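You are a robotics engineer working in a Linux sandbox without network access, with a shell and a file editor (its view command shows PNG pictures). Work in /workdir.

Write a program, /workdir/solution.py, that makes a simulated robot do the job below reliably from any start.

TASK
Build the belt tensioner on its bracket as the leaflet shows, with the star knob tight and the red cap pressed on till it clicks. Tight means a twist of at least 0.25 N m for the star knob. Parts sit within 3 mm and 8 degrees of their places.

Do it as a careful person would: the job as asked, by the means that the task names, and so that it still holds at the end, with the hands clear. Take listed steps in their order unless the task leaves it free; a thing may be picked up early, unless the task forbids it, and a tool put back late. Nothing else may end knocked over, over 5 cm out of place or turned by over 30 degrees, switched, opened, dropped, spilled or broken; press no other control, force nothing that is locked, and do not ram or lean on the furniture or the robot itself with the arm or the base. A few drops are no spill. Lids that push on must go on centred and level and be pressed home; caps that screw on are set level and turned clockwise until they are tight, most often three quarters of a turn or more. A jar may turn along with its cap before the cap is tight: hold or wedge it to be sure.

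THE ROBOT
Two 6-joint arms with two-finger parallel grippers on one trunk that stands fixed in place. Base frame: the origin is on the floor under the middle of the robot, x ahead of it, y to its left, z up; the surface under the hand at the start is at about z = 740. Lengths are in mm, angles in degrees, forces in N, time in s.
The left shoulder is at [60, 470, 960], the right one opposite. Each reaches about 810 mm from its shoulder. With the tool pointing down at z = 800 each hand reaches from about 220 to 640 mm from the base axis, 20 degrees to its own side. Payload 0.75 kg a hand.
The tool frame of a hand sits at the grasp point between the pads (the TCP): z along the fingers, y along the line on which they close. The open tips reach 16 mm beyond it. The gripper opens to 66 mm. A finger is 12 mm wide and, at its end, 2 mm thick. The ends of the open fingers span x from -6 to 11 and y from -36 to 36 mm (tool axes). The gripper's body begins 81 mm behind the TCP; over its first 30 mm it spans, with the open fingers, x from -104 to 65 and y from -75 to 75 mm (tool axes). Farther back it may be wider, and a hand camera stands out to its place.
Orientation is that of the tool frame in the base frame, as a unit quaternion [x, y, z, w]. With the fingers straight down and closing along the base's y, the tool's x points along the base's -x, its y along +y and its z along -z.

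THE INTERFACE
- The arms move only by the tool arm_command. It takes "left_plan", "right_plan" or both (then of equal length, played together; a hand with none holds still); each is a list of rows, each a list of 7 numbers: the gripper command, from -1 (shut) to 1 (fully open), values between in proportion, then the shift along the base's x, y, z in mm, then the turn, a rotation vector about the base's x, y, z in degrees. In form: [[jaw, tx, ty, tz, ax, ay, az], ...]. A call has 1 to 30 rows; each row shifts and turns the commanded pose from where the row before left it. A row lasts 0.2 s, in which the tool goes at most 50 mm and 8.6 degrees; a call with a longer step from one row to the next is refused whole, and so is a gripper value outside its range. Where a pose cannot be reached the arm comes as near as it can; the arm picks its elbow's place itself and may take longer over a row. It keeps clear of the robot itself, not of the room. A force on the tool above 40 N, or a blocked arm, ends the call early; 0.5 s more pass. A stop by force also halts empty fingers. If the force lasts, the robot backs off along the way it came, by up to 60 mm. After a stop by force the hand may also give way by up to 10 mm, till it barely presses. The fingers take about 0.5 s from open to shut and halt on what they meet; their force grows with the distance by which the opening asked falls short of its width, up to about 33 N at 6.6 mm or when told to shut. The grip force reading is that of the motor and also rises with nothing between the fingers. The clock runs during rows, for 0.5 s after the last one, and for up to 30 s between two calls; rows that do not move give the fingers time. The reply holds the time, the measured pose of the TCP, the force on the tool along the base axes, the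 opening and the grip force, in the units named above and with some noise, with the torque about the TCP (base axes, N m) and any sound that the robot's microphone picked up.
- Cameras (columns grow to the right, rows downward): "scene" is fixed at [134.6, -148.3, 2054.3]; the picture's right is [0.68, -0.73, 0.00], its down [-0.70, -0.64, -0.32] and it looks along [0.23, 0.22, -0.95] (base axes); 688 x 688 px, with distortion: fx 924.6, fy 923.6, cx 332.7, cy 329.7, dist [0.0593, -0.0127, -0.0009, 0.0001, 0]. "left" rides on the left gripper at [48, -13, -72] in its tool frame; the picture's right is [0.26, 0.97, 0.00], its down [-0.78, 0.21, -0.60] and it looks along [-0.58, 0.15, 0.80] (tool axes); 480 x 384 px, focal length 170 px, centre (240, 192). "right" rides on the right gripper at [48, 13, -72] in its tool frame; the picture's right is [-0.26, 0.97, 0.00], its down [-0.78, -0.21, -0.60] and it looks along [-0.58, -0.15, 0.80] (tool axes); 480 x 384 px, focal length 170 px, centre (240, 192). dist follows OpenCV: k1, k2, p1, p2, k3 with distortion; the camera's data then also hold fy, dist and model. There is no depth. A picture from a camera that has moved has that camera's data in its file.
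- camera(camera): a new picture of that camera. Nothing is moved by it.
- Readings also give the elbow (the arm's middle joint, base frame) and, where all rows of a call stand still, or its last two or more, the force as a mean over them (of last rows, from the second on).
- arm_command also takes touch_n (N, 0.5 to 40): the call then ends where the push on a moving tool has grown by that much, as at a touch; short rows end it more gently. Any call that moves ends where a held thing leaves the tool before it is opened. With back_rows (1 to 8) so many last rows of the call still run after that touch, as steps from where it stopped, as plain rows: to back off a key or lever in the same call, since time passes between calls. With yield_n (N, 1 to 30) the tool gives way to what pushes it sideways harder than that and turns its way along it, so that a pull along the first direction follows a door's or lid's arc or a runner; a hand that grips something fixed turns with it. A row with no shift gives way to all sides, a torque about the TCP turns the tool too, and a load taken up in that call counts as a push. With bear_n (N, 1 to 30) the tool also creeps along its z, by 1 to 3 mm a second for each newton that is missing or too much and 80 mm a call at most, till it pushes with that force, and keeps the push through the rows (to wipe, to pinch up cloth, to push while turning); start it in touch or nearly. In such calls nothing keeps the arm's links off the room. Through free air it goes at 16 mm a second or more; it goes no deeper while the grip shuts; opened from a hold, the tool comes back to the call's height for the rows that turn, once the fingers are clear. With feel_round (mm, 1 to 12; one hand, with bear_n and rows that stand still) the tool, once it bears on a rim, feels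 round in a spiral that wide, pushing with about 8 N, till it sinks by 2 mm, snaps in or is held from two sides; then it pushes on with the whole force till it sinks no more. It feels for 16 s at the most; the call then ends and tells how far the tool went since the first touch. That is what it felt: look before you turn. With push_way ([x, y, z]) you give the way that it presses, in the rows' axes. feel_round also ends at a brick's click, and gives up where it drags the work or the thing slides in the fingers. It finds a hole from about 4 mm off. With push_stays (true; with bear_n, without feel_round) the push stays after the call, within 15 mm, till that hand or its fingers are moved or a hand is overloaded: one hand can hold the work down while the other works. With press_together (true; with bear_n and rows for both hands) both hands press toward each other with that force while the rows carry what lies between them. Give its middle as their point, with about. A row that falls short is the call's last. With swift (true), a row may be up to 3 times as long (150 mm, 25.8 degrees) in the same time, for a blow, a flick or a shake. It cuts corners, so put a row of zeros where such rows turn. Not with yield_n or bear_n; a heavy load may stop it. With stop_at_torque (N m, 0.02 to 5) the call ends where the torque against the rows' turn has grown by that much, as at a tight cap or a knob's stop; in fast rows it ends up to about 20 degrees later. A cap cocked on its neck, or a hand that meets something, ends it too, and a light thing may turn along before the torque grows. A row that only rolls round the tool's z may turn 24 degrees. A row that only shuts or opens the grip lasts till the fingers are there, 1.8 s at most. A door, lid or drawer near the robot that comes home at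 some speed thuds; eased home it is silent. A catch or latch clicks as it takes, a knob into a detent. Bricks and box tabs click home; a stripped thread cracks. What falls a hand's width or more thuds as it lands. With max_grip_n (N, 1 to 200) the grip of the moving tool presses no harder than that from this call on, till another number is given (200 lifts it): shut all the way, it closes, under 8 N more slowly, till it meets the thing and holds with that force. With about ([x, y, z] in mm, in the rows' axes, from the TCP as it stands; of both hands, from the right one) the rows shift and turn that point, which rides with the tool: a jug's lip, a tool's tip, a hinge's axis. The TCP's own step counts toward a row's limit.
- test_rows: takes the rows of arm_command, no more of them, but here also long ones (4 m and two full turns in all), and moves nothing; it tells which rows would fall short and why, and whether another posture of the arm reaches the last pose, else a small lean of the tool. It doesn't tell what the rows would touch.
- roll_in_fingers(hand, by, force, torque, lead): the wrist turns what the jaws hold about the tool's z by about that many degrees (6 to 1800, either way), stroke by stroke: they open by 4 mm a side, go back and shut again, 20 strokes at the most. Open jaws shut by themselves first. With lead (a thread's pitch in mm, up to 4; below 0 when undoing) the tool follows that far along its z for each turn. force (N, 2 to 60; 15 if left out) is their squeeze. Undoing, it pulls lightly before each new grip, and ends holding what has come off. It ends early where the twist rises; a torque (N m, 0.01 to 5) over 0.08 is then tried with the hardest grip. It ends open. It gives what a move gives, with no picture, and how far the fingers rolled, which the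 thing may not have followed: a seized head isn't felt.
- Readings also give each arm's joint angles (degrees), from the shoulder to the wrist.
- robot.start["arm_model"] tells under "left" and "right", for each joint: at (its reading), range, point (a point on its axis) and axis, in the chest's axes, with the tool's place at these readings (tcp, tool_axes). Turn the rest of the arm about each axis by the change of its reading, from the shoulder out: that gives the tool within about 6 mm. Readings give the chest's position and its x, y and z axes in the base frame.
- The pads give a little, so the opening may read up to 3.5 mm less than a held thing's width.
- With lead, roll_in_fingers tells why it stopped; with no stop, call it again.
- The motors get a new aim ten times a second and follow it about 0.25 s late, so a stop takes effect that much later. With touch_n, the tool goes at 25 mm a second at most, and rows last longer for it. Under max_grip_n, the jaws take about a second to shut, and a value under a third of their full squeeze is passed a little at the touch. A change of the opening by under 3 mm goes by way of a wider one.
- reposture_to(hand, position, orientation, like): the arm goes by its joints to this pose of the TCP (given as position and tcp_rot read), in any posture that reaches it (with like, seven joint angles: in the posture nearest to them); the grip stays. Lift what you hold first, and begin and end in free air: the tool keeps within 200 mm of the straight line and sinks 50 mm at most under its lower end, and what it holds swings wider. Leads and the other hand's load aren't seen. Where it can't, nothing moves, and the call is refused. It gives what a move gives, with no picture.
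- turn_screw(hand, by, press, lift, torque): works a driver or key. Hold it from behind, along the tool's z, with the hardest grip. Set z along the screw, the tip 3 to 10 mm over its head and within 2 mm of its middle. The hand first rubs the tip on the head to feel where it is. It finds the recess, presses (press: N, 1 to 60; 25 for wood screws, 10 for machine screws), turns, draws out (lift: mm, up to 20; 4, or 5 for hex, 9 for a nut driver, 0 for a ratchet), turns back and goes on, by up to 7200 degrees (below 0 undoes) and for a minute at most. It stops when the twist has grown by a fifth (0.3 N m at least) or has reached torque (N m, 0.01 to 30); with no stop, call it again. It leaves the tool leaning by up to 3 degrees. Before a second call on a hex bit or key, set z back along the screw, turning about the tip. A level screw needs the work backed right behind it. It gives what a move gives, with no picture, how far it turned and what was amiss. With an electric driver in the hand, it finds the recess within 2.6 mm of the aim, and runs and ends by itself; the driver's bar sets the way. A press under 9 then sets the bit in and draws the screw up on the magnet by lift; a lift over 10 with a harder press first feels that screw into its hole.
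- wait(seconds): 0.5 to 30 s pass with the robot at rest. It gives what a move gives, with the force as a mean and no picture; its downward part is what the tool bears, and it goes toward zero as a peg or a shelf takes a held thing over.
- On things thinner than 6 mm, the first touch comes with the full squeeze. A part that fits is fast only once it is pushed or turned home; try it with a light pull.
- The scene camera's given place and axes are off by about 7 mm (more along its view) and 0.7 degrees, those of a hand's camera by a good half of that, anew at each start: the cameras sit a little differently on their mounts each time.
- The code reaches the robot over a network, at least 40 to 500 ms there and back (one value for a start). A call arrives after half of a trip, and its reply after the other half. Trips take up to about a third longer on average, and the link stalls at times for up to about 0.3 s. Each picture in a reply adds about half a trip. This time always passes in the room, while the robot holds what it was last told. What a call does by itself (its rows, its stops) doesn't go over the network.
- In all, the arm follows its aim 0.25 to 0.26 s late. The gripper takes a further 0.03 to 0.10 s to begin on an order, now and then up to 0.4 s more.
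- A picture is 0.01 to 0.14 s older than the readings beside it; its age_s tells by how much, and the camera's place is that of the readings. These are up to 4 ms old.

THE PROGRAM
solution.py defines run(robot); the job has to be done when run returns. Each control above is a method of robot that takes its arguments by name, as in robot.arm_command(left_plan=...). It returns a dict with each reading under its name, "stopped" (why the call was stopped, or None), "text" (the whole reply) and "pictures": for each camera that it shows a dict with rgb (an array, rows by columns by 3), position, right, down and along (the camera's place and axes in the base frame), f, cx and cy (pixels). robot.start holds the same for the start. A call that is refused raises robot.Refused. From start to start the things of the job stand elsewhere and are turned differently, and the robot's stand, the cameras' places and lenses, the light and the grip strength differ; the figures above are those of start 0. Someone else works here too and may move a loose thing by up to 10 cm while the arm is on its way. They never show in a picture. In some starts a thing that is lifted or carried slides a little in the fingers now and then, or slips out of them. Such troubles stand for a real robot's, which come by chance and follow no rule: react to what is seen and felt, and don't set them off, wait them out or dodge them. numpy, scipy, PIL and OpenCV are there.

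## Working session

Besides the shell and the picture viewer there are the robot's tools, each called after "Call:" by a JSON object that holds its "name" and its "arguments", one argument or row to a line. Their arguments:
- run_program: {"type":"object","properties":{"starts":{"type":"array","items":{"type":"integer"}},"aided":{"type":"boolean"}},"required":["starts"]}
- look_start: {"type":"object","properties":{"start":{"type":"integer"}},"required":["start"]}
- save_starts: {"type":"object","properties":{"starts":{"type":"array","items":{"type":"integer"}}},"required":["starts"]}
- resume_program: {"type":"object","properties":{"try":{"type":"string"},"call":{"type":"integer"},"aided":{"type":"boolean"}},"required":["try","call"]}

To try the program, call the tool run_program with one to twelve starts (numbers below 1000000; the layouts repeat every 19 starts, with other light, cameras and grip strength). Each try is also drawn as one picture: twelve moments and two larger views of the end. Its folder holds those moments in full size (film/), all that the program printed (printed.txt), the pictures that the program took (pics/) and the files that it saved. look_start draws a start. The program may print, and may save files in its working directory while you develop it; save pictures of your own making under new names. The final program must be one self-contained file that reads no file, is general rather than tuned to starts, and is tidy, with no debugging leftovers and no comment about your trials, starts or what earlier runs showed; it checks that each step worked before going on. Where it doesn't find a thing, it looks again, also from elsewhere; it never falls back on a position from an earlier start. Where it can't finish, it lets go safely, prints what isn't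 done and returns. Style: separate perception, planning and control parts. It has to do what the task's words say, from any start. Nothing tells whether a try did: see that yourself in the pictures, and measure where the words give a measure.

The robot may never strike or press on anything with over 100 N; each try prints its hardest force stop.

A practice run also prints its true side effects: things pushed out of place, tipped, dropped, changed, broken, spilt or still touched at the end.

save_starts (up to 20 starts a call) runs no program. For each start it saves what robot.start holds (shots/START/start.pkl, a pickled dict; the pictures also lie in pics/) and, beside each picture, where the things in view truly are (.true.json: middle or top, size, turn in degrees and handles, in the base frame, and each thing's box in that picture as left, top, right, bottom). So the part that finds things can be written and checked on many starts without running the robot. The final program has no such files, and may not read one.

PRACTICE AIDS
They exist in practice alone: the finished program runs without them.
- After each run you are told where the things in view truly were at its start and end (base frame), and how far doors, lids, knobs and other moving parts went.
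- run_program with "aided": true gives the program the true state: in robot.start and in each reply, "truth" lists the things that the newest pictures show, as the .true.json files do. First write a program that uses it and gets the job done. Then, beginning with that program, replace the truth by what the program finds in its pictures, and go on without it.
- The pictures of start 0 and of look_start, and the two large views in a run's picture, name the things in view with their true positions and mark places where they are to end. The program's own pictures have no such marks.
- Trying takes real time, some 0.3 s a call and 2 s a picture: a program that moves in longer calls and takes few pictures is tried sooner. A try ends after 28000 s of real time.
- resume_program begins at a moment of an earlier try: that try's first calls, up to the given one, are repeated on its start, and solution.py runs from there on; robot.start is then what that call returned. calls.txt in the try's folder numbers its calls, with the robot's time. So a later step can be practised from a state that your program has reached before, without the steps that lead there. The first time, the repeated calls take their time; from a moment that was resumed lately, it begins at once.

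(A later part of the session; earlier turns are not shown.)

```bash
cd /workdir && ls && ls src dev && wc -l src/* && cat src/00_header* src/10_geometry* src/20_things* src/30_robot*
```

```text
dev
pics
runs
shots
solution.py
src
start0
view
dev:
an1.py
an2.py
an3.py
an4.py
an5.py
an6.py
an7.py
build.py
cal_bracket.py
cal_finger.py
cal_kin.py
dims.py
dims2.py
ed.py
fit0.py
hook.py
p.sh
poses.pkl
probe_lib.py
show.py
sol.py
test_plan.py
test_scene.py
util.py
x1.py
x2.py

src:
00_header.py
10_geometry.py
20_things.py
30_robot.py
40_pictures.py
45_edges.py
50_calibration.py
55_sight.py
60_planning.py
70_control.py
80_job.py
   17 src/00_header.py
   72 src/10_geometry.py
   67 src/20_things.py
   82 src/30_robot.py
  169 src/40_pictures.py
  228 src/45_edges.py
   88 src/50_calibration.py
   72 src/55_sight.py
  172 src/60_planning.py
  144 src/70_control.py
  254 src/80_job.py
 1365 total
"""Builds the belt tensioner on its bracket, in the order of the leaflet.

Perception finds the parts by colour and measures them by fitting their edges. Each hand
calibrates its joints and its camera on the bracket and on its own fingers.
Planning chooses the hand, the lean of the tool and paths that clear everything on the bench.
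Control moves the soft, sticky arms and keeps track of where they have really got to.
The job picks, aligns, seats and checks each part, tightens the knob and presses the cap home.
"""

import itertools
import math
from dataclasses import dataclass, replace

import cv2
import numpy as np
from scipy import ndimage
from scipy.spatial.transform import Rotation
# =====================================================================================
# Geometry helpers (lengths in mm, angles in degrees, poses as 4 x 4 matrices)
# =====================================================================================

UP = np.array([0.0, 0.0, 1.0])


def turn(vector):
    return Rotation.from_rotvec(vector, degrees=True).as_matrix()


def turn_vector(matrix):
    return Rotation.from_matrix(matrix[:3, :3]).as_rotvec(degrees=True)


def rot_y(angle):
    c, s = math.cos(math.radians(angle)), math.sin(math.radians(angle))
    return np.array([[c, 0.0, s], [0.0, 1.0, 0.0], [-s, 0.0, c]])


def rot_z(angle):
    c, s = math.cos(math.radians(angle)), math.sin(math.radians(angle))
    return np.array([[c, -s, 0.0], [s, c, 0.0], [0.0, 0.0, 1.0]])


def pose(position=(0, 0, 0), rotation=None):
    result = np.eye(4)
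    result[:3, 3] = position
    if rotation is not None:
        result[:3, :3] = rotation
    return result


def inverse(frame):
    return pose(-frame[:3, :3].T @ frame[:3, 3], frame[:3, :3].T)


def apply(frame, points):
    return np.asarray(points, float) @ frame[:3, :3].T + frame[:3, 3]


def shifted(frame, shift):
    return pose(frame[:3, 3] + shift, frame[:3, :3])


def nudged(frame, step, pivot=None):
    """The frame shifted by step[:3] and turned by step[3:6] about the pivot, in outer axes."""
    pivot = frame[:3, 3] if pivot is None else pivot
    rotation = turn(step[3:6])
    return pose(pivot + step[:3] + rotation @ (frame[:3, 3] - pivot), rotation @ frame[:3, :3])


def difference(frame, other):
    """The step that nudges other onto frame."""
    return np.r_[frame[:3, 3] - other[:3, 3], turn_vector(frame[:3, :3] @ other[:3, :3].T)]


def length(vector):
    return float(np.linalg.norm(vector))


def heading(vector):
    return math.degrees(math.atan2(vector[1], vector[0]))


def wrapped(angle, period=360.0):
    return (angle + period / 2) % period - period / 2


def lean_of(frame):
    """The angle between a frame's z axis and the vertical."""
    return math.degrees(math.acos(min(1.0, abs(frame[2, 2]))))
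# =====================================================================================
# The things of the job
# =====================================================================================

BENCH = 740.0
WORK_AREA = (190.0, 790.0, -620.0, 640.0)  # x from, x to, y from, y to

# The bracket's frame lies on the bench under the stud, square to the robot.
PLATE_X, PLATE_Y, PLATE_TOP = (-45.0, 45.0), (-130.0, 40.0), 10.0
STUD_TOP, PIN_TOP, COLLAR_TOP = 43.8, 24.0, 15.5

# The tensioner arm's frame lies under its pivot hole, with x toward the axle.
ARM_X, ARM_THICKNESS, ARM_YAW = (-19.0, 108.0), 13.6, -90.0
PIN_AT, ARM_GRIP_AT, AXLE_AT = 42.0, 54.0, 90.0


@dataclass(frozen=True)
class Kind:
    """A kind of part. Its frame lies in the middle of its foot."""
    name: str
    radius: float
    height: float
    grip_width: float
    grip_height: float
    grip_depth: float  # how far up the fingers the grip lies
    symmetry: float = 0.0  # the turn that maps it onto itself; 0 for a round part


BUSH = Kind("flanged bush", 16.0, 19.0, 19.0, 12.5, 3.0)
ARM = Kind("tensioner arm", 17.0, 63.0, 34.0, 6.5, 2.5, 360.0)
WASHER = Kind("clamp washer", 17.0, 8.0, 34.0, 4.5, 1.0)
KNOB = Kind("star knob", 19.0, 23.0, 36.0, 17.0, 5.0, 60.0)
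SPACER = Kind("axle spacer", 9.5, 10.0, 19.0, 5.5, 1.5)
BEARING = Kind("sealed bearing", 16.0, 10.0, 32.0, 5.5, 1.5)
IDLER = Kind("flanged idler", 28.0, 30.0, 56.0, 28.5, 10.0)
CAP = Kind("retaining cap", 13.0, 15.0, 26.0, 8.5, 4.0)


@dataclass(eq=False)
class Part:
    kind: Kind
    frame: np.ndarray

    @property
    def position(self):
        return self.frame[:3, 3]

    @property
    def middle(self):
        return apply(self.frame, (ARM_GRIP_AT if self.kind is ARM else 0.0, 0.0, 0.0))

    def cylinders(self):
        """Cylinders (x, y, radius, top) in the part's frame that together enclose it."""
        if self.kind is not ARM:
            return [(0.0, 0.0, self.kind.radius, self.kind.height)]
        bar = [(x, 0.0, 20.0, ARM_THICKNESS) for x in np.linspace(-6.0, 95.0, 6)]
        return bar + [(AXLE_AT, 0.0, 6.0, ARM.height)]

    def hulls(self):
        """One set of points in the base frame for each of the enclosing cylinders."""
        return [apply(self.frame, cylinder_points(*cylinder)) for cylinder in self.cylinders()]


def cylinder_points(x, y, radius, top, count=12):
    angles = np.linspace(0.0, 2 * math.pi, count, endpoint=False)
    ring = np.c_[x + radius * np.cos(angles), y + radius * np.sin(angles), np.zeros(count)]
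    return np.vstack([ring, ring + top * UP])
# =====================================================================================
# The robot's build
# =====================================================================================

UPPER_ARM, FOREARM, TOOL_LENGTH = np.array([59.55, 0.0, 300.0]), 300.0, 199.7
FULL_GAP = 66.0
PINCH = np.array([2.6, 0.0, 15.4])  # where the fingertips meet, in the tool frame

# Sections through a finger: z, x from, x to, inner and outer face beyond half the gap.
FINGER = np.array([(15.5, -2.0, 7.5, 0.0, 2.5), (8.0, -5.0, 9.5, 0.7, 6.0),
                   (0.0, -8.0, 11.0, 1.5, 9.5), (-12.0, -12.0, 14.0, 2.6, 15.0),
                   (-26.0, -17.0, 17.0, 4.0, 22.0), (-42.0, -23.0, 21.0, 5.5, 30.0),
                   (-58.0, -28.0, 33.0, 5.0, 38.0), (-81.0, -28.0, 28.0, 0.0, 38.0)])
# Boxes (x, y and z spans) round the gripper's body, the hand camera and the block opposite.
HAND_BOXES = (((-38, 38), (-75, 75), (-110, -81)), ((38, 65), (-25, 25), (-90, -66)),
              ((-122, -60), (-25, 25), (-145, -100)))


def finger_sections(gap, side):
    """The corners of one finger's sections in the tool frame (sections x 4 x 3)."""
    return np.array([[(x, side * (gap / 2 + y), z) for x in (x0, x1) for y in (y0, y1)]
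                     for z, x0, x1, y0, y1 in FINGER])


def box_points(spans, step=16.0):
    return np.array(list(itertools.product(
        *(np.linspace(low, high, int((high - low) / step) + 2) for low, high in spans[:2]), spans[2])))


BODY_POINTS = np.vstack([box_points(box) for box in HAND_BOXES])


def hand_points(gap):
    return np.vstack([finger_sections(gap, side).reshape(-1, 3) for side in (-1, 1)] + [BODY_POINTS])


def finger_hulls(tool, gap):
    return [apply(tool, np.vstack(pair)) for side in (-1, 1)
            for pair in zip(finger_sections(gap, side), finger_sections(gap, side)[1:])]


def tool_at(point, lean, yaw, depth=0.0):
    """The tool's pose with its fingers level on both sides of a point, which lies that deep in them.

    The camera is on the side that yaw points to; a positive lean brings it over the point.
    """
    axes = rot_z(yaw) @ rot_y(180.0 - lean) @ rot_z(180.0)
    return pose(point - axes @ (PINCH - depth * UP), axes)


class Linkage:
    """The nominal kinematics of one arm; the left arm mirrors the right one."""

    def __init__(self, shoulder):
        self.shoulder = np.asarray(shoulder, float)
        self.mirror = -1.0 if shoulder[1] > 0 else 1.0
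        self.mount = pose((48.0, 12.8 * self.mirror, -72.3),
                          rot_z(14.85 * self.mirror) @ rot_y(-36.65) @ rot_z(90.0))

    def tool(self, joints):
        waist = rot_z(self.mirror * joints[0])
        forearm = waist @ rot_y(joints[1] + joints[2])
        axes = forearm @ rot_z(self.mirror * joints[3]) @ rot_y(joints[4]) @ rot_z(self.mirror * joints[5])
        elbow = self.shoulder + waist @ rot_y(joints[1]) @ UPPER_ARM
        return pose(elbow + FOREARM * forearm[:, 2] + TOOL_LENGTH * axes[:, 2], axes)

    def joints(self, tool):
        """The elbow-up joint angles for a tool pose, or None where it is out of reach."""
        wrist = tool[:3, 3] - TOOL_LENGTH * tool[:3, 2] - self.shoulder
        upper = math.hypot(UPPER_ARM[0], UPPER_ARM[2])
        cosine = (wrist @ wrist - upper ** 2 - FOREARM ** 2) / (2 * upper * FOREARM)
        if abs(cosine) > 1:
            return None
        bend, crank = math.acos(cosine), math.atan2(UPPER_ARM[0], UPPER_ARM[2])
        shoulder = math.degrees(math.atan2(math.hypot(wrist[0], wrist[1]), wrist[2]) - crank
                                - math.atan2(FOREARM * math.sin(bend), upper + FOREARM * cosine))
        elbow = math.degrees(bend + crank)
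        rest = (rot_z(heading(wrist)) @ rot_y(shoulder + elbow)).T @ tool[:3, :3]
        return np.array([self.mirror * heading(wrist), shoulder, elbow,
                         self.mirror * heading(rest[:, 2]),
                         math.degrees(math.acos(max(-1.0, min(1.0, rest[2, 2])))),
                         self.mirror * heading((-rest[2, 0], rest[2, 1]))])
```

```bash
cd /workdir && cat src/40_pictures* src/45_edges*
```

```text
# =====================================================================================
# Perception: cameras, and finding things by colour
# =====================================================================================

LIGHT, GREEN, RED, BLUE, GOLD, WHITE = range(6)
CHANNELS = np.array([(0.299, 0.587, 0.114), (-0.5, 1.0, -0.5), (1.0, -1.0, 0.0),
                     (-1.0, 0.0, 0.9), (1.0, 0.0, -0.6), (1.0, 0.0, 0.0)], np.float32)
BENCH_COLOUR = np.array([125.0, 160.0, 130.0], np.float32)


@dataclass
class Camera:
    frame: np.ndarray
    focal: np.ndarray
    centre: np.ndarray
    distortion: np.ndarray = None

    @classmethod
    def of(cls, shot):
        axes = Rotation.from_matrix(np.array([shot["right"], shot["down"], shot["along"]]).T)
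        return cls(pose(shot["position"], axes.as_matrix()),
                   np.array([shot["f"], shot.get("fy", shot["f"])]),
                   np.array([shot["cx"], shot["cy"]]) - 0.5, shot.get("dist"))

    @property
    def eye(self):
        return self.frame[:3, 3]

    def depth(self, points):
        return (points - self.eye) @ self.frame[:3, 2]

    def project(self, points):
        local = (points - self.eye) @ self.frame[:3, :3]
        flat = local[..., :2] / np.maximum(local[..., 2:], 1.0)
        if self.distortion is not None:
            square = np.minimum((flat ** 2).sum(-1, keepdims=True), 1.5)
            flat = flat * (1 + self.distortion[0] * square + self.distortion[1] * square ** 2)
        return flat * self.focal + self.centre

    def slide(self, point, z):
        """The point moved along its line of sight to the height z."""
        return self.eye + (point - self.eye) * (z - self.eye[2]) / (point[2] - self.eye[2])


class Picture:
    def __init__(self, shot):
        self.rgb = np.asarray(shot["rgb"], np.float32)
        self.channels = [np.ascontiguousarray(self.rgb @ weights) for weights in CHANNELS]
        self.size = np.array(self.rgb.shape[1::-1])
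        self.camera = Camera.of(shot)

    def cover(self, hulls, margin):
        """The mask of the pixels that convex sets of points hide, widened by a margin."""
        mask = np.zeros(self.rgb.shape[:2], np.uint8)
        for points in hulls:
            points = points[self.camera.depth(points) > 5.0]
            if len(points) > 2:
                corners = np.clip(self.camera.project(points), -4000, 4000).round().astype(np.int32)
                cv2.fillConvexPoly(mask, cv2.convexHull(corners), 1)
        return cv2.dilate(mask, disc(margin)) > 0


def disc(radius):
    return cv2.getStructuringElement(cv2.MORPH_ELLIPSE, (2 * radius + 1, 2 * radius + 1))


@dataclass
class Patch:
    """A patch of one colour on the bench."""
    centre: np.ndarray
    sides: tuple
    yaw: float
    area: float
    cells: tuple
    on_bench: float  # the share of its surroundings that is bare bench or bracket


class PlanView:
    """A picture laid flat on the bench and sorted into the colours of the parts."""
    CELL, LEVEL = 1.25, BENCH + PLATE_TOP

    def __init__(self, picture, area=WORK_AREA, hidden=None):
        self.camera, self.corner = picture.camera, np.array([area[0], area[2]])
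        x, y = np.meshgrid(np.arange(area[0], area[1], self.CELL),
                           np.arange(area[2], area[3], self.CELL), indexing="ij")
        self.points = np.dstack([x, y, np.full_like(x, self.LEVEL)])
        pixels = self.camera.project(self.points).astype(np.float32)
        rgb = cv2.GaussianBlur(cv2.remap(picture.rgb, pixels, None, cv2.INTER_LINEAR), (0, 0), 0.6)
        shown = np.ones(picture.rgb.shape[:2], np.uint8) if hidden is None else (~hidden).astype(np.uint8)
        self.seen = cv2.remap(shown, pixels, None, cv2.INTER_NEAREST) > 0
        sample = picture.rgb[::4, ::4].reshape(-1, 3) if hidden is not None else rgb[self.seen][::7]
        greenish = sample[(sample @ CHANNELS[GREEN] > 0.1 * sample[:, 1]) & (sample[:, 1] > 95)]
        if len(greenish):
            rgb *= BENCH_COLOUR / np.median(greenish, axis=0)
        red, green, blue = cv2.split(rgb)
        self.light = rgb @ CHANNELS[LIGHT]
        self.red = self.seen & (red > 1.22 * green) & (green - blue < 0.2 * red) & (red > 90)
        self.gold = self.seen & (green - blue > 0.24 * red) & (red > 0.97 * green) & (red > 70)
        self.blue = self.seen & (blue > 1.6 * red) & (blue > 1.15 * green) & (blue > 70)
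        self.dark = self.seen & (rgb.max(-1) < 100)
        self.green = self.seen & (green > 1.11 * red) & (green > 1.08 * blue) & ~self.dark
        self.grey = self.seen & ~(self.red | self.gold | self.blue | self.dark | self.green)
        self.white = self.grey & (self.light > 180)
        self.ground = self.green.copy()

    def patches(self, mask, smallest, largest, opening=0):
        mask = ndimage.binary_fill_holes(cv2.morphologyEx(mask.astype(np.uint8), cv2.MORPH_CLOSE, disc(1)))
        labels, _ = ndimage.label(cv2.morphologyEx(mask.astype(np.uint8), cv2.MORPH_OPEN, disc(opening)))
        for number, box in enumerate(ndimage.find_objects(labels), 1):
            box = tuple(slice(max(0, span.start - 10), span.stop + 10) for span in box)
            inside = (labels[box] == number).astype(np.uint8)
            area = inside.sum() * self.CELL ** 2
            if not smallest <= area <= largest:
                continue
            round_it = (cv2.dilate(inside, disc(9)) > cv2.dilate(inside, disc(5))) & self.seen[box]
            cells = np.argwhere(inside) + (box[0].start, box[1].start)
            centre, (first, second), yaw = cv2.minAreaRect(cells.astype(np.float32))
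            yield Patch(np.r_[self.corner + self.CELL * np.array(centre), self.LEVEL],
                        tuple(self.CELL * (side + 1) for side in sorted((first, second))),
                        yaw if first > second else yaw + 90.0, area, tuple(cells.T),
                        self.ground[box][round_it].sum() / max(1, round_it.sum()))

    def bracket(self):
        """The bracket's frame, or None."""
        for patch in self.patches(self.grey, 12000, 20000, opening=25):
            if abs(patch.sides[0] - 91) < 9 and abs(patch.sides[1] - 172) < 12 and patch.on_bench > 0.4:
                return pose((patch.centre[0], patch.centre[1] - np.mean(PLATE_Y), BENCH))
        return None

    def parts(self, bracket):
        """The loose parts in view, those that stand out most clearly first."""
        x, y, _ = np.moveaxis(self.points - bracket[:3, 3], -1, 0)
        plate = (abs(x) < PLATE_X[1] + 3) & (y > PLATE_Y[0] - 3) & (y < PLATE_Y[1] + 3)
        self.ground = self.green | (plate & self.grey)
        white = self.white
        if (plate & self.grey).any():
            white = white & ~(plate & (self.light < 1.15 * np.median(self.light[plate & self.grey])))
        found = [(ARM, 10.0, patch) for patch in self.patches(self.blue, 2500, 9000)]
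        found += [(BUSH, 6.0, patch) for patch in self.patches(self.gold, 350, 1800)]
        for patch in self.patches(self.red, 150, 1400):
            core = np.linalg.norm(self.points[patch.cells] - patch.centre, axis=1) < 6.0
            solid = core.any() and self.red[patch.cells][core].mean() > 0.8
            found.append((CAP, 9.0, patch) if solid else (BEARING, 10.0, patch))
        for patch in self.patches(self.dark, 150, 2600, opening=3):
            found.append((KNOB, 17.0, patch) if patch.sides[0] > 28.5 else (SPACER, 5.0, patch))
        for patch in self.patches(white, 500, 7000, opening=6):
            if self.red[patch.cells].mean() < 0.08:
                found.append((IDLER, 25.0, patch) if patch.sides[0] > 46 else (WASHER, 8.0, patch))
        found.sort(key=lambda entry: -entry[2].on_bench)
        return [self._part(*entry) for entry in found if self._plausible(*entry)]

    def _plausible(self, kind, level, patch):
        scale = (self.camera.eye[2] - BENCH - level) / (self.camera.eye[2] - self.LEVEL)
        width = 27.0 if kind is BEARING else 2 * kind.radius
        span = ARM_X[1] - ARM_X[0] if kind is ARM else width
        return (patch.on_bench > 0.4 and -7 < scale * patch.sides[0] - width < 12
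                and -0.2 * span < scale * patch.sides[1] - span < 22)

    def _part(self, kind, level, patch):
        frame = pose(np.r_[self.camera.slide(patch.centre, BENCH + level)[:2], BENCH], rot_z(patch.yaw))
        if kind is not ARM:
            return Part(kind, frame)

        def darkness(candidate):
            hole = self.camera.slide(candidate[:3, 3] + ARM_THICKNESS * UP, self.LEVEL)
            return -self.light[np.linalg.norm(self.points - hole, axis=-1) < 8.0].sum()

        ways = [frame @ pose(rotation=rot_z(yaw)) @ pose((-np.mean(ARM_X), 0, 0)) for yaw in (0, 180)]
        return Part(kind, max(ways, key=darkness))
# =====================================================================================
# Perception: measuring things by their edges
#
# An edge sample is a row of ten numbers: a point, the way the edge runs, the way its
# colour channel rises across it, and that channel.
# =====================================================================================

EDGE_NOISE = 0.5  # pixels, for one sample
FAINTEST_EDGE = np.array([7.0, 2.5, 5.0, 5.0, 5.0, 5.0])  # grey levels per pixel, by channel


def line_edge(start, end, rising, channel, count):
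    start, span = np.array(start, float), np.subtract(end, start)
    shares = (np.arange(count)[:, None] + 0.5) / count
    return np.c_[start + span * shares, np.tile(np.r_[span / length(span), rising, channel], (count, 1))]


def ring_edge(centre, radius, rising, channel, count, lobes=0.0):
    """A level ring, perhaps with six lobes; rising is +1 where the channel rises outward."""
    angles = np.linspace(0.0, 2 * math.pi, count, endpoint=False)[:, None]
    spokes = np.hstack([np.cos(angles), np.sin(angles), 0 * angles])
    radii = radius + lobes * np.cos(6 * angles)
    along = np.cross(UP, spokes) - spokes * 6 * lobes * np.sin(6 * angles) / radii
    return np.c_[centre + radii * spokes, along, rising * np.cross(along, UP), np.full(count, channel)]


def facing(edges, eye):
    """Which samples of an anticlockwise upper rim have their wall turned toward the eye."""
    return ((eye - edges[:, :3]) * np.cross(edges[:, 3:6], UP)).sum(1) > 0


def outline(rim, bottom, eye):
    """The silhouette of an upright prism, given its upper rim."""
    edges = rim.copy()
    edges[facing(rim, eye), 2] = bottom
    return edges


def beside_post(edges, eye, x, y, radius, top):
    """The samples that an upright post does not hide."""
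    start, sight = edges[:, :2] - (x, y), eye - edges[:, :3]
    nearest = -(start * sight[:, :2]).sum(1) / ((sight[:, :2] ** 2).sum(1) + 1e-9)
    share = np.clip(nearest, 0.0, np.maximum(0.0, (top - edges[:, 2]) / sight[:, 2]))
    return edges[np.linalg.norm(start + share[:, None] * sight[:, :2], axis=1) > radius + 1.0]


def box_rim(xs, ys, z, rising, channel, step=4.0, margin=1.5):
    corners = np.array([(xs[0], ys[0], z), (xs[1], ys[0], z), (xs[1], ys[1], z), (xs[0], ys[1], z)])
    sides = []
    for start, end in zip(corners, np.roll(corners, -1, axis=0)):
        along = (end - start) / length(end - start)
        sides.append(line_edge(start + margin * along, end - margin * along, rising * np.cross(along, UP),
                               channel, max(4, round(length(end - start) / step))))
    return np.vstack(sides)


def bracket_edges(eye):
    plate = box_rim(PLATE_X, PLATE_Y, PLATE_TOP - 1.4, 1, GREEN, margin=5.0)
    label = box_rim((-40.7, -29.35), (-77.2, -12.85), PLATE_TOP + 0.2, -1, LIGHT, step=3.2)
    bolts = [ring_edge((x, y, 12.9), 4.76, -1, LIGHT, 18) for x in (-34.05, 34.05) for y in (-119.05, 29.05)]
    collar = ring_edge((0.0, -PIN_AT, COLLAR_TOP), 6.8, -1, LIGHT, 24)
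    stud = ring_edge((0.0, 0.0, STUD_TOP), 2.9, -1, LIGHT, 12)
    return np.vstack([plate[~facing(plate, eye)], label, collar, stud] + bolts)


D = dict(b_r=16.0, b_f=5.5, b_s=9.5, b_h=6.0, b_z=19.0, b_t=8.9,
         a_x0=-19.0, a_x1=108.0, a_y=17.05, a_t=13.6, a_h=10.25, a_p=42.0, a_pr=3.35, a_a=90.0, a_z=62.2, a_ar=4.5,
         w_r=16.3, w_z=8.0, w_h=4.58, k_r=17.6, k_l=1.85, k_z=21.0, k_b=12.0, k_h=4.1, s_r=9.5, s_z=10.0, s_h=6.4,
         e_r=15.6, e_o=13.0, e_i=9.0, e_h=6.35, e_z=10.6, e_y=10.6, i_r=28.0, i_z=30.0, i_p=16.3, c_r=13.0, c_z=15.0)


def bush_edges(eye):
    flange = ring_edge(D['b_f'] * UP, D['b_r'], -1, GOLD, 48)
    sleeve = ring_edge(D['b_z'] * UP, D['b_t'], -1, GOLD, 36)
    return np.vstack([beside_post(flange, eye, 0.0, 0.0, D['b_s'], D['b_z']), sleeve[facing(sleeve, eye)],
                      ring_edge(D['b_z'] * UP, D['b_h'], 1, LIGHT, 28)])


def arm_edges(eye):
    bar = outline(box_rim((D['a_x0'], D['a_x1']), (-D['a_y'], D['a_y']), D['a_t'], -1, BLUE, step=2.5), 0.0, eye)
    holes = [ring_edge((0.0, 0.0, D['a_t']), D['a_h'], 1, LIGHT, 28),
             ring_edge((D['a_p'], 0.0, D['a_t']), D['a_pr'], 1, LIGHT, 10)]
    return np.vstack([beside_post(np.vstack([bar] + holes), eye, AXLE_AT, 0.0, 6.0, ARM.height),
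                      ring_edge((D['a_a'], 0.0, D['a_z']), D['a_ar'], -1, LIGHT, 20)])


def washer_edges(eye):
    return np.vstack([ring_edge(D['w_z'] * UP, D['w_r'], -1, WHITE, 48), ring_edge(D['w_z'] * UP, D['w_h'], 1, LIGHT, 24)])


def knob_edges(eye):
    return np.vstack([outline(ring_edge(D['k_z'] * UP, D['k_r'], 1, LIGHT, 72, lobes=D['k_l']), D['k_b'], eye),
                      ring_edge(23.0 * UP, D['k_h'], 1, LIGHT, 18)])


def spacer_edges(eye):
    return np.vstack([outline(ring_edge(D['s_z'] * UP, D['s_r'], 1, LIGHT, 40), 0.0, eye),
                      ring_edge(D['s_z'] * UP, D['s_h'], 1, LIGHT, 24)])


def bearing_edges(eye):
    return np.vstack([ring_edge(10.0 * UP, D['e_r'], -1, WHITE, 36), ring_edge(D['e_z'] * UP, D['e_o'], -1, RED, 36),
                      ring_edge(D['e_y'] * UP, D['e_i'], 1, RED, 28), ring_edge(10.0 * UP, D['e_h'], 1, LIGHT, 24)])


def idler_edges(eye):
    return np.vstack([ring_edge(D['i_z'] * UP, D['i_r'], -1, WHITE, 64), ring_edge(D['i_z'] * UP, D['i_p'], 1, LIGHT, 48)])


def cap_edges(eye):
    return outline(ring_edge(D['c_z'] * UP, D['c_r'], -1, RED, 56), 0.0, eye)


EDGES_OF = {BUSH: bush_edges, ARM: arm_edges, WASHER: washer_edges, KNOB: knob_edges,
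            SPACER: spacer_edges, BEARING: bearing_edges, IDLER: idler_edges, CAP: cap_edges}


class Trace:
    """Edge samples as a camera would show them."""

    def __init__(self, picture, camera, edges, hidden=None):
        pixels = camera.project(edges[:, :3])
        shown = (camera.depth(edges[:, :3]) > 10.0) & ((pixels > 4) & (pixels < picture.size - 5)).all(1)
        if hidden is not None:
            columns, rows = pixels[shown].round().astype(int).T
            shown[shown] = ~hidden[rows, columns]
        self.picture, self.points, self.pixels = picture, edges[shown, :3], pixels[shown]
        self.channels = edges[shown, 9].astype(int)
        along, rising = (camera.project(self.points + 0.1 * edges[shown, first:first + 3]) - self.pixels
                         for first in (3, 6))
        self.along = along / (np.linalg.norm(along, axis=1, keepdims=True) + 1e-9)
        normals = self.along[:, ::-1] * (1, -1)
        self.normals = normals * np.sign((normals * rising).sum(1, keepdims=True))

    def search(self, reach):
        """How far along its normal the picture shows each sample, and whether it does."""
        steps = np.arange(-reach - 2, reach + 2.01, 0.5)
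        profiles = np.zeros((len(self.pixels), len(steps)))
        for channel, aside in itertools.product(np.unique(self.channels), (-1, 0, 1)):
            chosen = self.channels == channel
            places = (self.pixels + aside * self.along)[chosen, None] + steps[:, None] * self.normals[chosen, None]
            profiles[chosen] += cv2.remap(self.picture.channels[channel], places.astype(np.float32), None,
                                          cv2.INTER_CUBIC, borderMode=cv2.BORDER_REPLICATE) / 3
        slopes = (profiles[:, 4:] - profiles[:, :-4] + profiles[:, 3:-1] - profiles[:, 1:-3]) / 3
        before, middle, after, steps = slopes[:, :-2], slopes[:, 1:-1], slopes[:, 2:], steps[3:-3]
        merit = np.where((middle >= before) & (middle > after), middle * np.exp(-0.5 * (steps / reach) ** 2), 0)
        best = np.arange(len(merit)), merit.argmax(1)
        bend = np.minimum(before[best] - 2 * middle[best] + after[best], -1e-6)
        return (steps[best[1]] + 0.25 * (before[best] - after[best]) / bend,
                (merit[best] > 0) & (middle[best] > FAINTEST_EDGE[self.channels]))

    def best_shift(self, slopes, span):
        """The merit and the size of the shift within the span that matches the picture best."""
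        merit = np.zeros((2 * span + 1, 2 * span + 1), np.float32)
        for (column, row), normal, channel in zip(self.pixels.round().astype(int), self.normals, self.channels):
            window = slopes[channel][row:row + 2 * span + 1, column:column + 2 * span + 1]
            merit += np.maximum(0.0, window @ normal) ** 2
        return merit.max(), np.array(np.unravel_index(merit.argmax(), merit.shape))[::-1] - span


class EdgeFit:
    """Finds the unknowns at which a model's edges lie on those of a picture.

    model(eye) gives the edge samples; view(unknowns) gives the camera in the model's frame.
    Beforehand the unknowns are zero, with the given covariance.
    """

    def __init__(self, picture, hidden, model, view, covariance):
        self.picture, self.hidden, self.model, self.view = picture, hidden, model, view
        self.prior = self.covariance = covariance
        self.unknowns = np.zeros(len(covariance))
        self.shown = self.matched = 0

    @property
    def support(self):
        """The share of the samples in view that the picture bears out."""
        return self.matched / max(self.shown, 1)

    def _trace(self, unknowns, hidden):
        camera = self.view(unknowns)
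        return Trace(self.picture, camera, self.model(camera.eye), hidden)

    def _jacobian(self, unknowns, points):
        here = self.view(unknowns).project(points)
        return np.dstack([(self.view(unknowns + step).project(points) - here) / 1e-3
                          for step in 1e-3 * np.eye(len(unknowns))])

    def sweep(self, span, trials=None):
        """Sets the unknowns roughly, by sliding each trial across the picture."""
        trials = [self.unknowns] if trials is None else trials
        traces = [self._trace(trial, None) for trial in trials]
        slopes = {}
        for channel in set(np.concatenate([trace.channels for trace in traces])):
            slope = np.dstack(np.gradient(cv2.GaussianBlur(self.picture.channels[channel], (0, 0), 1.5))[::-1])
            slope /= np.linalg.norm(slope, axis=2, keepdims=True) + 0.8 * FAINTEST_EDGE[channel]
            slopes[channel] = np.pad(slope * ~self.hidden[..., None], ((span, span), (span, span), (0, 0)))
        shifts = [trace.best_shift(slopes, span) for trace in traces]
        best = int(np.argmax([merit for merit, _ in shifts]))
        if shifts[best][0] > 0:
            jacobian = self._jacobian(trials[best], traces[best].points).reshape(-1, len(self.unknowns))
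            wanted = np.tile(shifts[best][1], len(traces[best].points))
            self.unknowns = trials[best] + np.linalg.solve(
                jacobian.T @ jacobian + np.linalg.inv(self.prior), jacobian.T @ wanted)
        return self

    def refine(self, reaches=(5, 3, 2, 2)):
        """Robust least squares on the edges found within ever smaller reaches."""
        count = len(self.unknowns)
        information = np.eye(count + 1) / 0.3 ** 2  # the last unknown: how far glare moves all edges
        information[:count, :count] = np.linalg.inv(self.prior)
        for reach in reaches:
            trace = self._trace(self.unknowns, self.hidden)
            self.shown, self.matched = len(trace.points), 0
            if self.shown < 6:
                break
            offsets, found = trace.search(reach)
            offsets = offsets[found]
            jacobian = np.einsum("ij,ijk->ik", trace.normals, self._jacobian(self.unknowns, trace.points))
            jacobian = np.c_[jacobian[found], np.ones(len(offsets))]
            misses = offsets
            for _ in range(5):
                weighted = jacobian.T / (1 + (misses / (0.25 * reach)) ** 2) / EDGE_NOISE ** 2
                covariance = np.linalg.inv(weighted @ jacobian + information)
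                step = covariance @ (weighted @ offsets - information[:, :count] @ self.unknowns)
                misses = offsets - jacobian @ step
            self.unknowns, self.covariance = self.unknowns + step[:count], covariance[:count, :count]
            self.matched = int((abs(misses) < 0.8).sum())
        return self
```

```bash
cd /workdir && cat src/50_calibration* src/55_sight*
```

```text
# =====================================================================================
# Perception: where a hand and its camera really are
# =====================================================================================


def gravity_loads(joints):
    """How much of its greatest load by gravity each joint bears."""
    upper, fore, hand = np.sin(np.radians([joints[1] + 11.0, joints[1] + joints[2],
                                           joints[1] + joints[2] + joints[4]]))
    return np.array([0.0, 0.55 * upper + 0.35 * fore + 0.1 * hand, 0.8 * fore + 0.2 * hand, 0.0, hand, 0.0])


class Calibration:
    """The errors of one arm's readings and of its camera, learnt from pictures."""
    OFFSET, SAG, MOUNT, LENS, BASE, STRAY = (slice(0, 6), slice(6, 12), slice(12, 18), slice(18, 21),
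                                             slice(21, 24), slice(24, 30))
    SPREAD = np.r_[[0.7, 0.7, 0.8, 3.0, 1.2, 3.0], [0.4] * 6, [3.5] * 3, [0.35] * 3, [1.5, 0.5, 0.5],
                   [20.0, 20.0, 1.0], [0.2] * 3, [0.07] * 3]

    def __init__(self, linkage, camera):
        self.linkage, self.lens = linkage, camera
        self.errors = np.zeros(len(self.SPREAD))
        self.covariance = np.diag(self.SPREAD ** 2)

    def _bent(self, joints, errors):
        return joints + errors[self.OFFSET] + errors[self.SAG] * gravity_loads(joints)

    def tool(self, joints, errors=None):
        """The true pose of the tool at the given readings."""
        errors = self.errors if errors is None else errors
        tool = self.linkage.tool(self._bent(joints, errors))
        return nudged(shifted(tool, errors[self.BASE]), errors[self.STRAY])

    def joints(self, tool):
        """The readings at which the tool truly has the given pose, or None."""
        bent = self.linkage.joints(shifted(nudged(tool, -self.errors[self.STRAY]), -self.errors[self.BASE]))
        if bent is None:
            return None
        joints = bent - self.errors[self.OFFSET]
        return wrapped(joints - self.errors[self.SAG] * gravity_loads(joints))

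    def camera(self, tool, errors=None):
        """The hand's camera, with the tool at the given pose."""
        errors = self.errors if errors is None else errors
        lens = errors[self.LENS]
        return Camera(tool @ nudged(self.linkage.mount, errors[self.MOUNT]),
                      self.lens.focal + lens[0], self.lens.centre + lens[1:])

    def _adopt(self, fit, support, matched):
        if fit.support < support or fit.matched < matched:
            return False
        self.errors, self.covariance = self.errors + fit.unknowns, fit.covariance
        return True

    def learn_from_fingers(self, picture, gap):
        def model(eye):
            edges = []
            for side in (-1, 1):
                y = side * gap / 2
                edges.append(line_edge((8.03, y + side * 3.46, 13.0), (13.62, y + side * 14.91, -14.0),
                                       (1, 0, 0), LIGHT, 16))
                if side * (y - eye[1]) > 3.0:
                    edges.append(line_edge((-2.76, y + side * 0.19, 14.0), (-16.06, y + side * 3.76, -24.0),
                                           (0, -side, 0), LIGHT, 16))
                    edges.append(line_edge((-1.5, y + side * 0.07, 15.37), (5.5, y - side * 0.24, 15.37),
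                                           (0, -side, 0), LIGHT, 6))
            return np.vstack(edges)

        fit = EdgeFit(picture, picture.cover([], 0), model,
                      lambda step: self.camera(np.eye(4), self.errors + step), self.covariance)
        return self._adopt(fit.sweep(16).refine((8, 5, 3, 2, 2)), 0.6, 30)

    def learn_from_bracket(self, picture, hidden, joints, bracket):
        self.errors[self.STRAY] = 0.0
        self.covariance[self.STRAY] = self.covariance[:, self.STRAY] = 0.0
        self.covariance[self.STRAY, self.STRAY] = np.diag(self.SPREAD[self.STRAY] ** 2)

        def view(step):
            errors = self.errors + step
            return self.camera(inverse(bracket) @ self.tool(joints, errors), errors)

        fit = EdgeFit(picture, hidden, bracket_edges, view, self.covariance)
        if self.covariance[self.BASE, self.BASE].max() > 12.0 ** 2:
            shoulder, roll = np.eye(len(self.errors))[[1, 5]]
            fit.sweep(55, [a * shoulder + b * roll for a in (-1.2, 0, 1.2) for b in (-7, -3.5, 0, 3.5, 7)])
        else:
            fit.sweep(10)
        return self._adopt(fit.refine((7, 5, 3, 2, 2)), 0.6, 45)
# =====================================================================================
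# Perception: what is known of the bench, and what a hand's picture adds to it
# =====================================================================================


class Bench:
    """The bracket, the loose parts and those already mounted."""

    def __init__(self):
        self.bracket = None
        self.loose = []
        self.mounted = []

    def others(self, *left_out):
        return [part for part in self.loose + self.mounted if part not in left_out]

    def posts(self, *left_out):
        """Upright cylinders (x, y, radius, top) that enclose everything on the bench."""
        posts = [(*apply(part.frame, (x, y, 0.0))[:2], radius, part.position[2] + top)
                 for part in self.others(*left_out) for x, y, radius, top in part.cylinders()]
        if self.bracket is not None:
            plate = [(x, y, 20.0, PLATE_TOP + 3) for x in (-30, 0, 30) for y in np.linspace(-115, 25, 6)]
            posts += [(*self.bracket[:2, 3] + (x, y), radius, BENCH + top) for x, y, radius, top in
                      plate + [(0.0, 0.0, 6.0, STUD_TOP), (0.0, -PIN_AT, 7.0, PIN_TOP)]]
        return np.array(posts).reshape(-1, 4)


class Sight:
    """One picture of a hand's camera."""

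    def __init__(self, picture, calibration, joints, gap):
        self.picture, self.calibration, self.joints, self.gap = picture, calibration, joints, gap
        self._place_camera()

    def _place_camera(self):
        self.tool = self.calibration.tool(self.joints)
        self.picture.camera = self.calibration.camera(self.tool)

    def hidden(self, parts=(), margin=2):
        hulls = [hull for part in parts for hull in part.hulls()]
        return self.picture.cover(finger_hulls(self.tool, self.gap) + hulls, margin)

    def gauge_fingers(self):
        seen = self.calibration.learn_from_fingers(self.picture, self.gap)
        self._place_camera()
        return seen

    def gauge_bracket(self, bracket, hiding=()):
        seen = self.calibration.learn_from_bracket(self.picture, self.hidden(hiding, 4), self.joints, bracket)
        self._place_camera()
        return seen

    def measure(self, part, spread, span=0, yaws=(0.0,), hiding=()):
        """The part's frame as the picture shows it, or None; spread is how far off it may be."""
        camera, pivot = self.picture.camera, part.middle + part.kind.grip_height * UP

        def view(step):
            return replace(camera, frame=inverse(nudged(part.frame, step, pivot)) @ camera.frame)

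        spread = np.array(spread, float)
        fit = EdgeFit(self.picture, self.hidden(hiding), EDGES_OF[part.kind], view,
                      np.diag(spread ** 2) if spread.ndim == 1 else spread @ spread.T)
        if span:
            fit.sweep(span, [np.r_[np.zeros(5), yaw] for yaw in yaws])
        fit.refine()
        return nudged(part.frame, fit.unknowns, pivot) if fit.support > 0.55 and fit.matched > 18 else None

    def survey(self, bracket):
        """The loose parts that show round the hand."""
        x, y = self.tool[:2, 3]
        area = (max(WORK_AREA[0], x - 170), min(WORK_AREA[1], x + 170), y - 170, y + 170)
        return PlanView(self.picture, area, self.hidden(margin=4)).parts(bracket)
```

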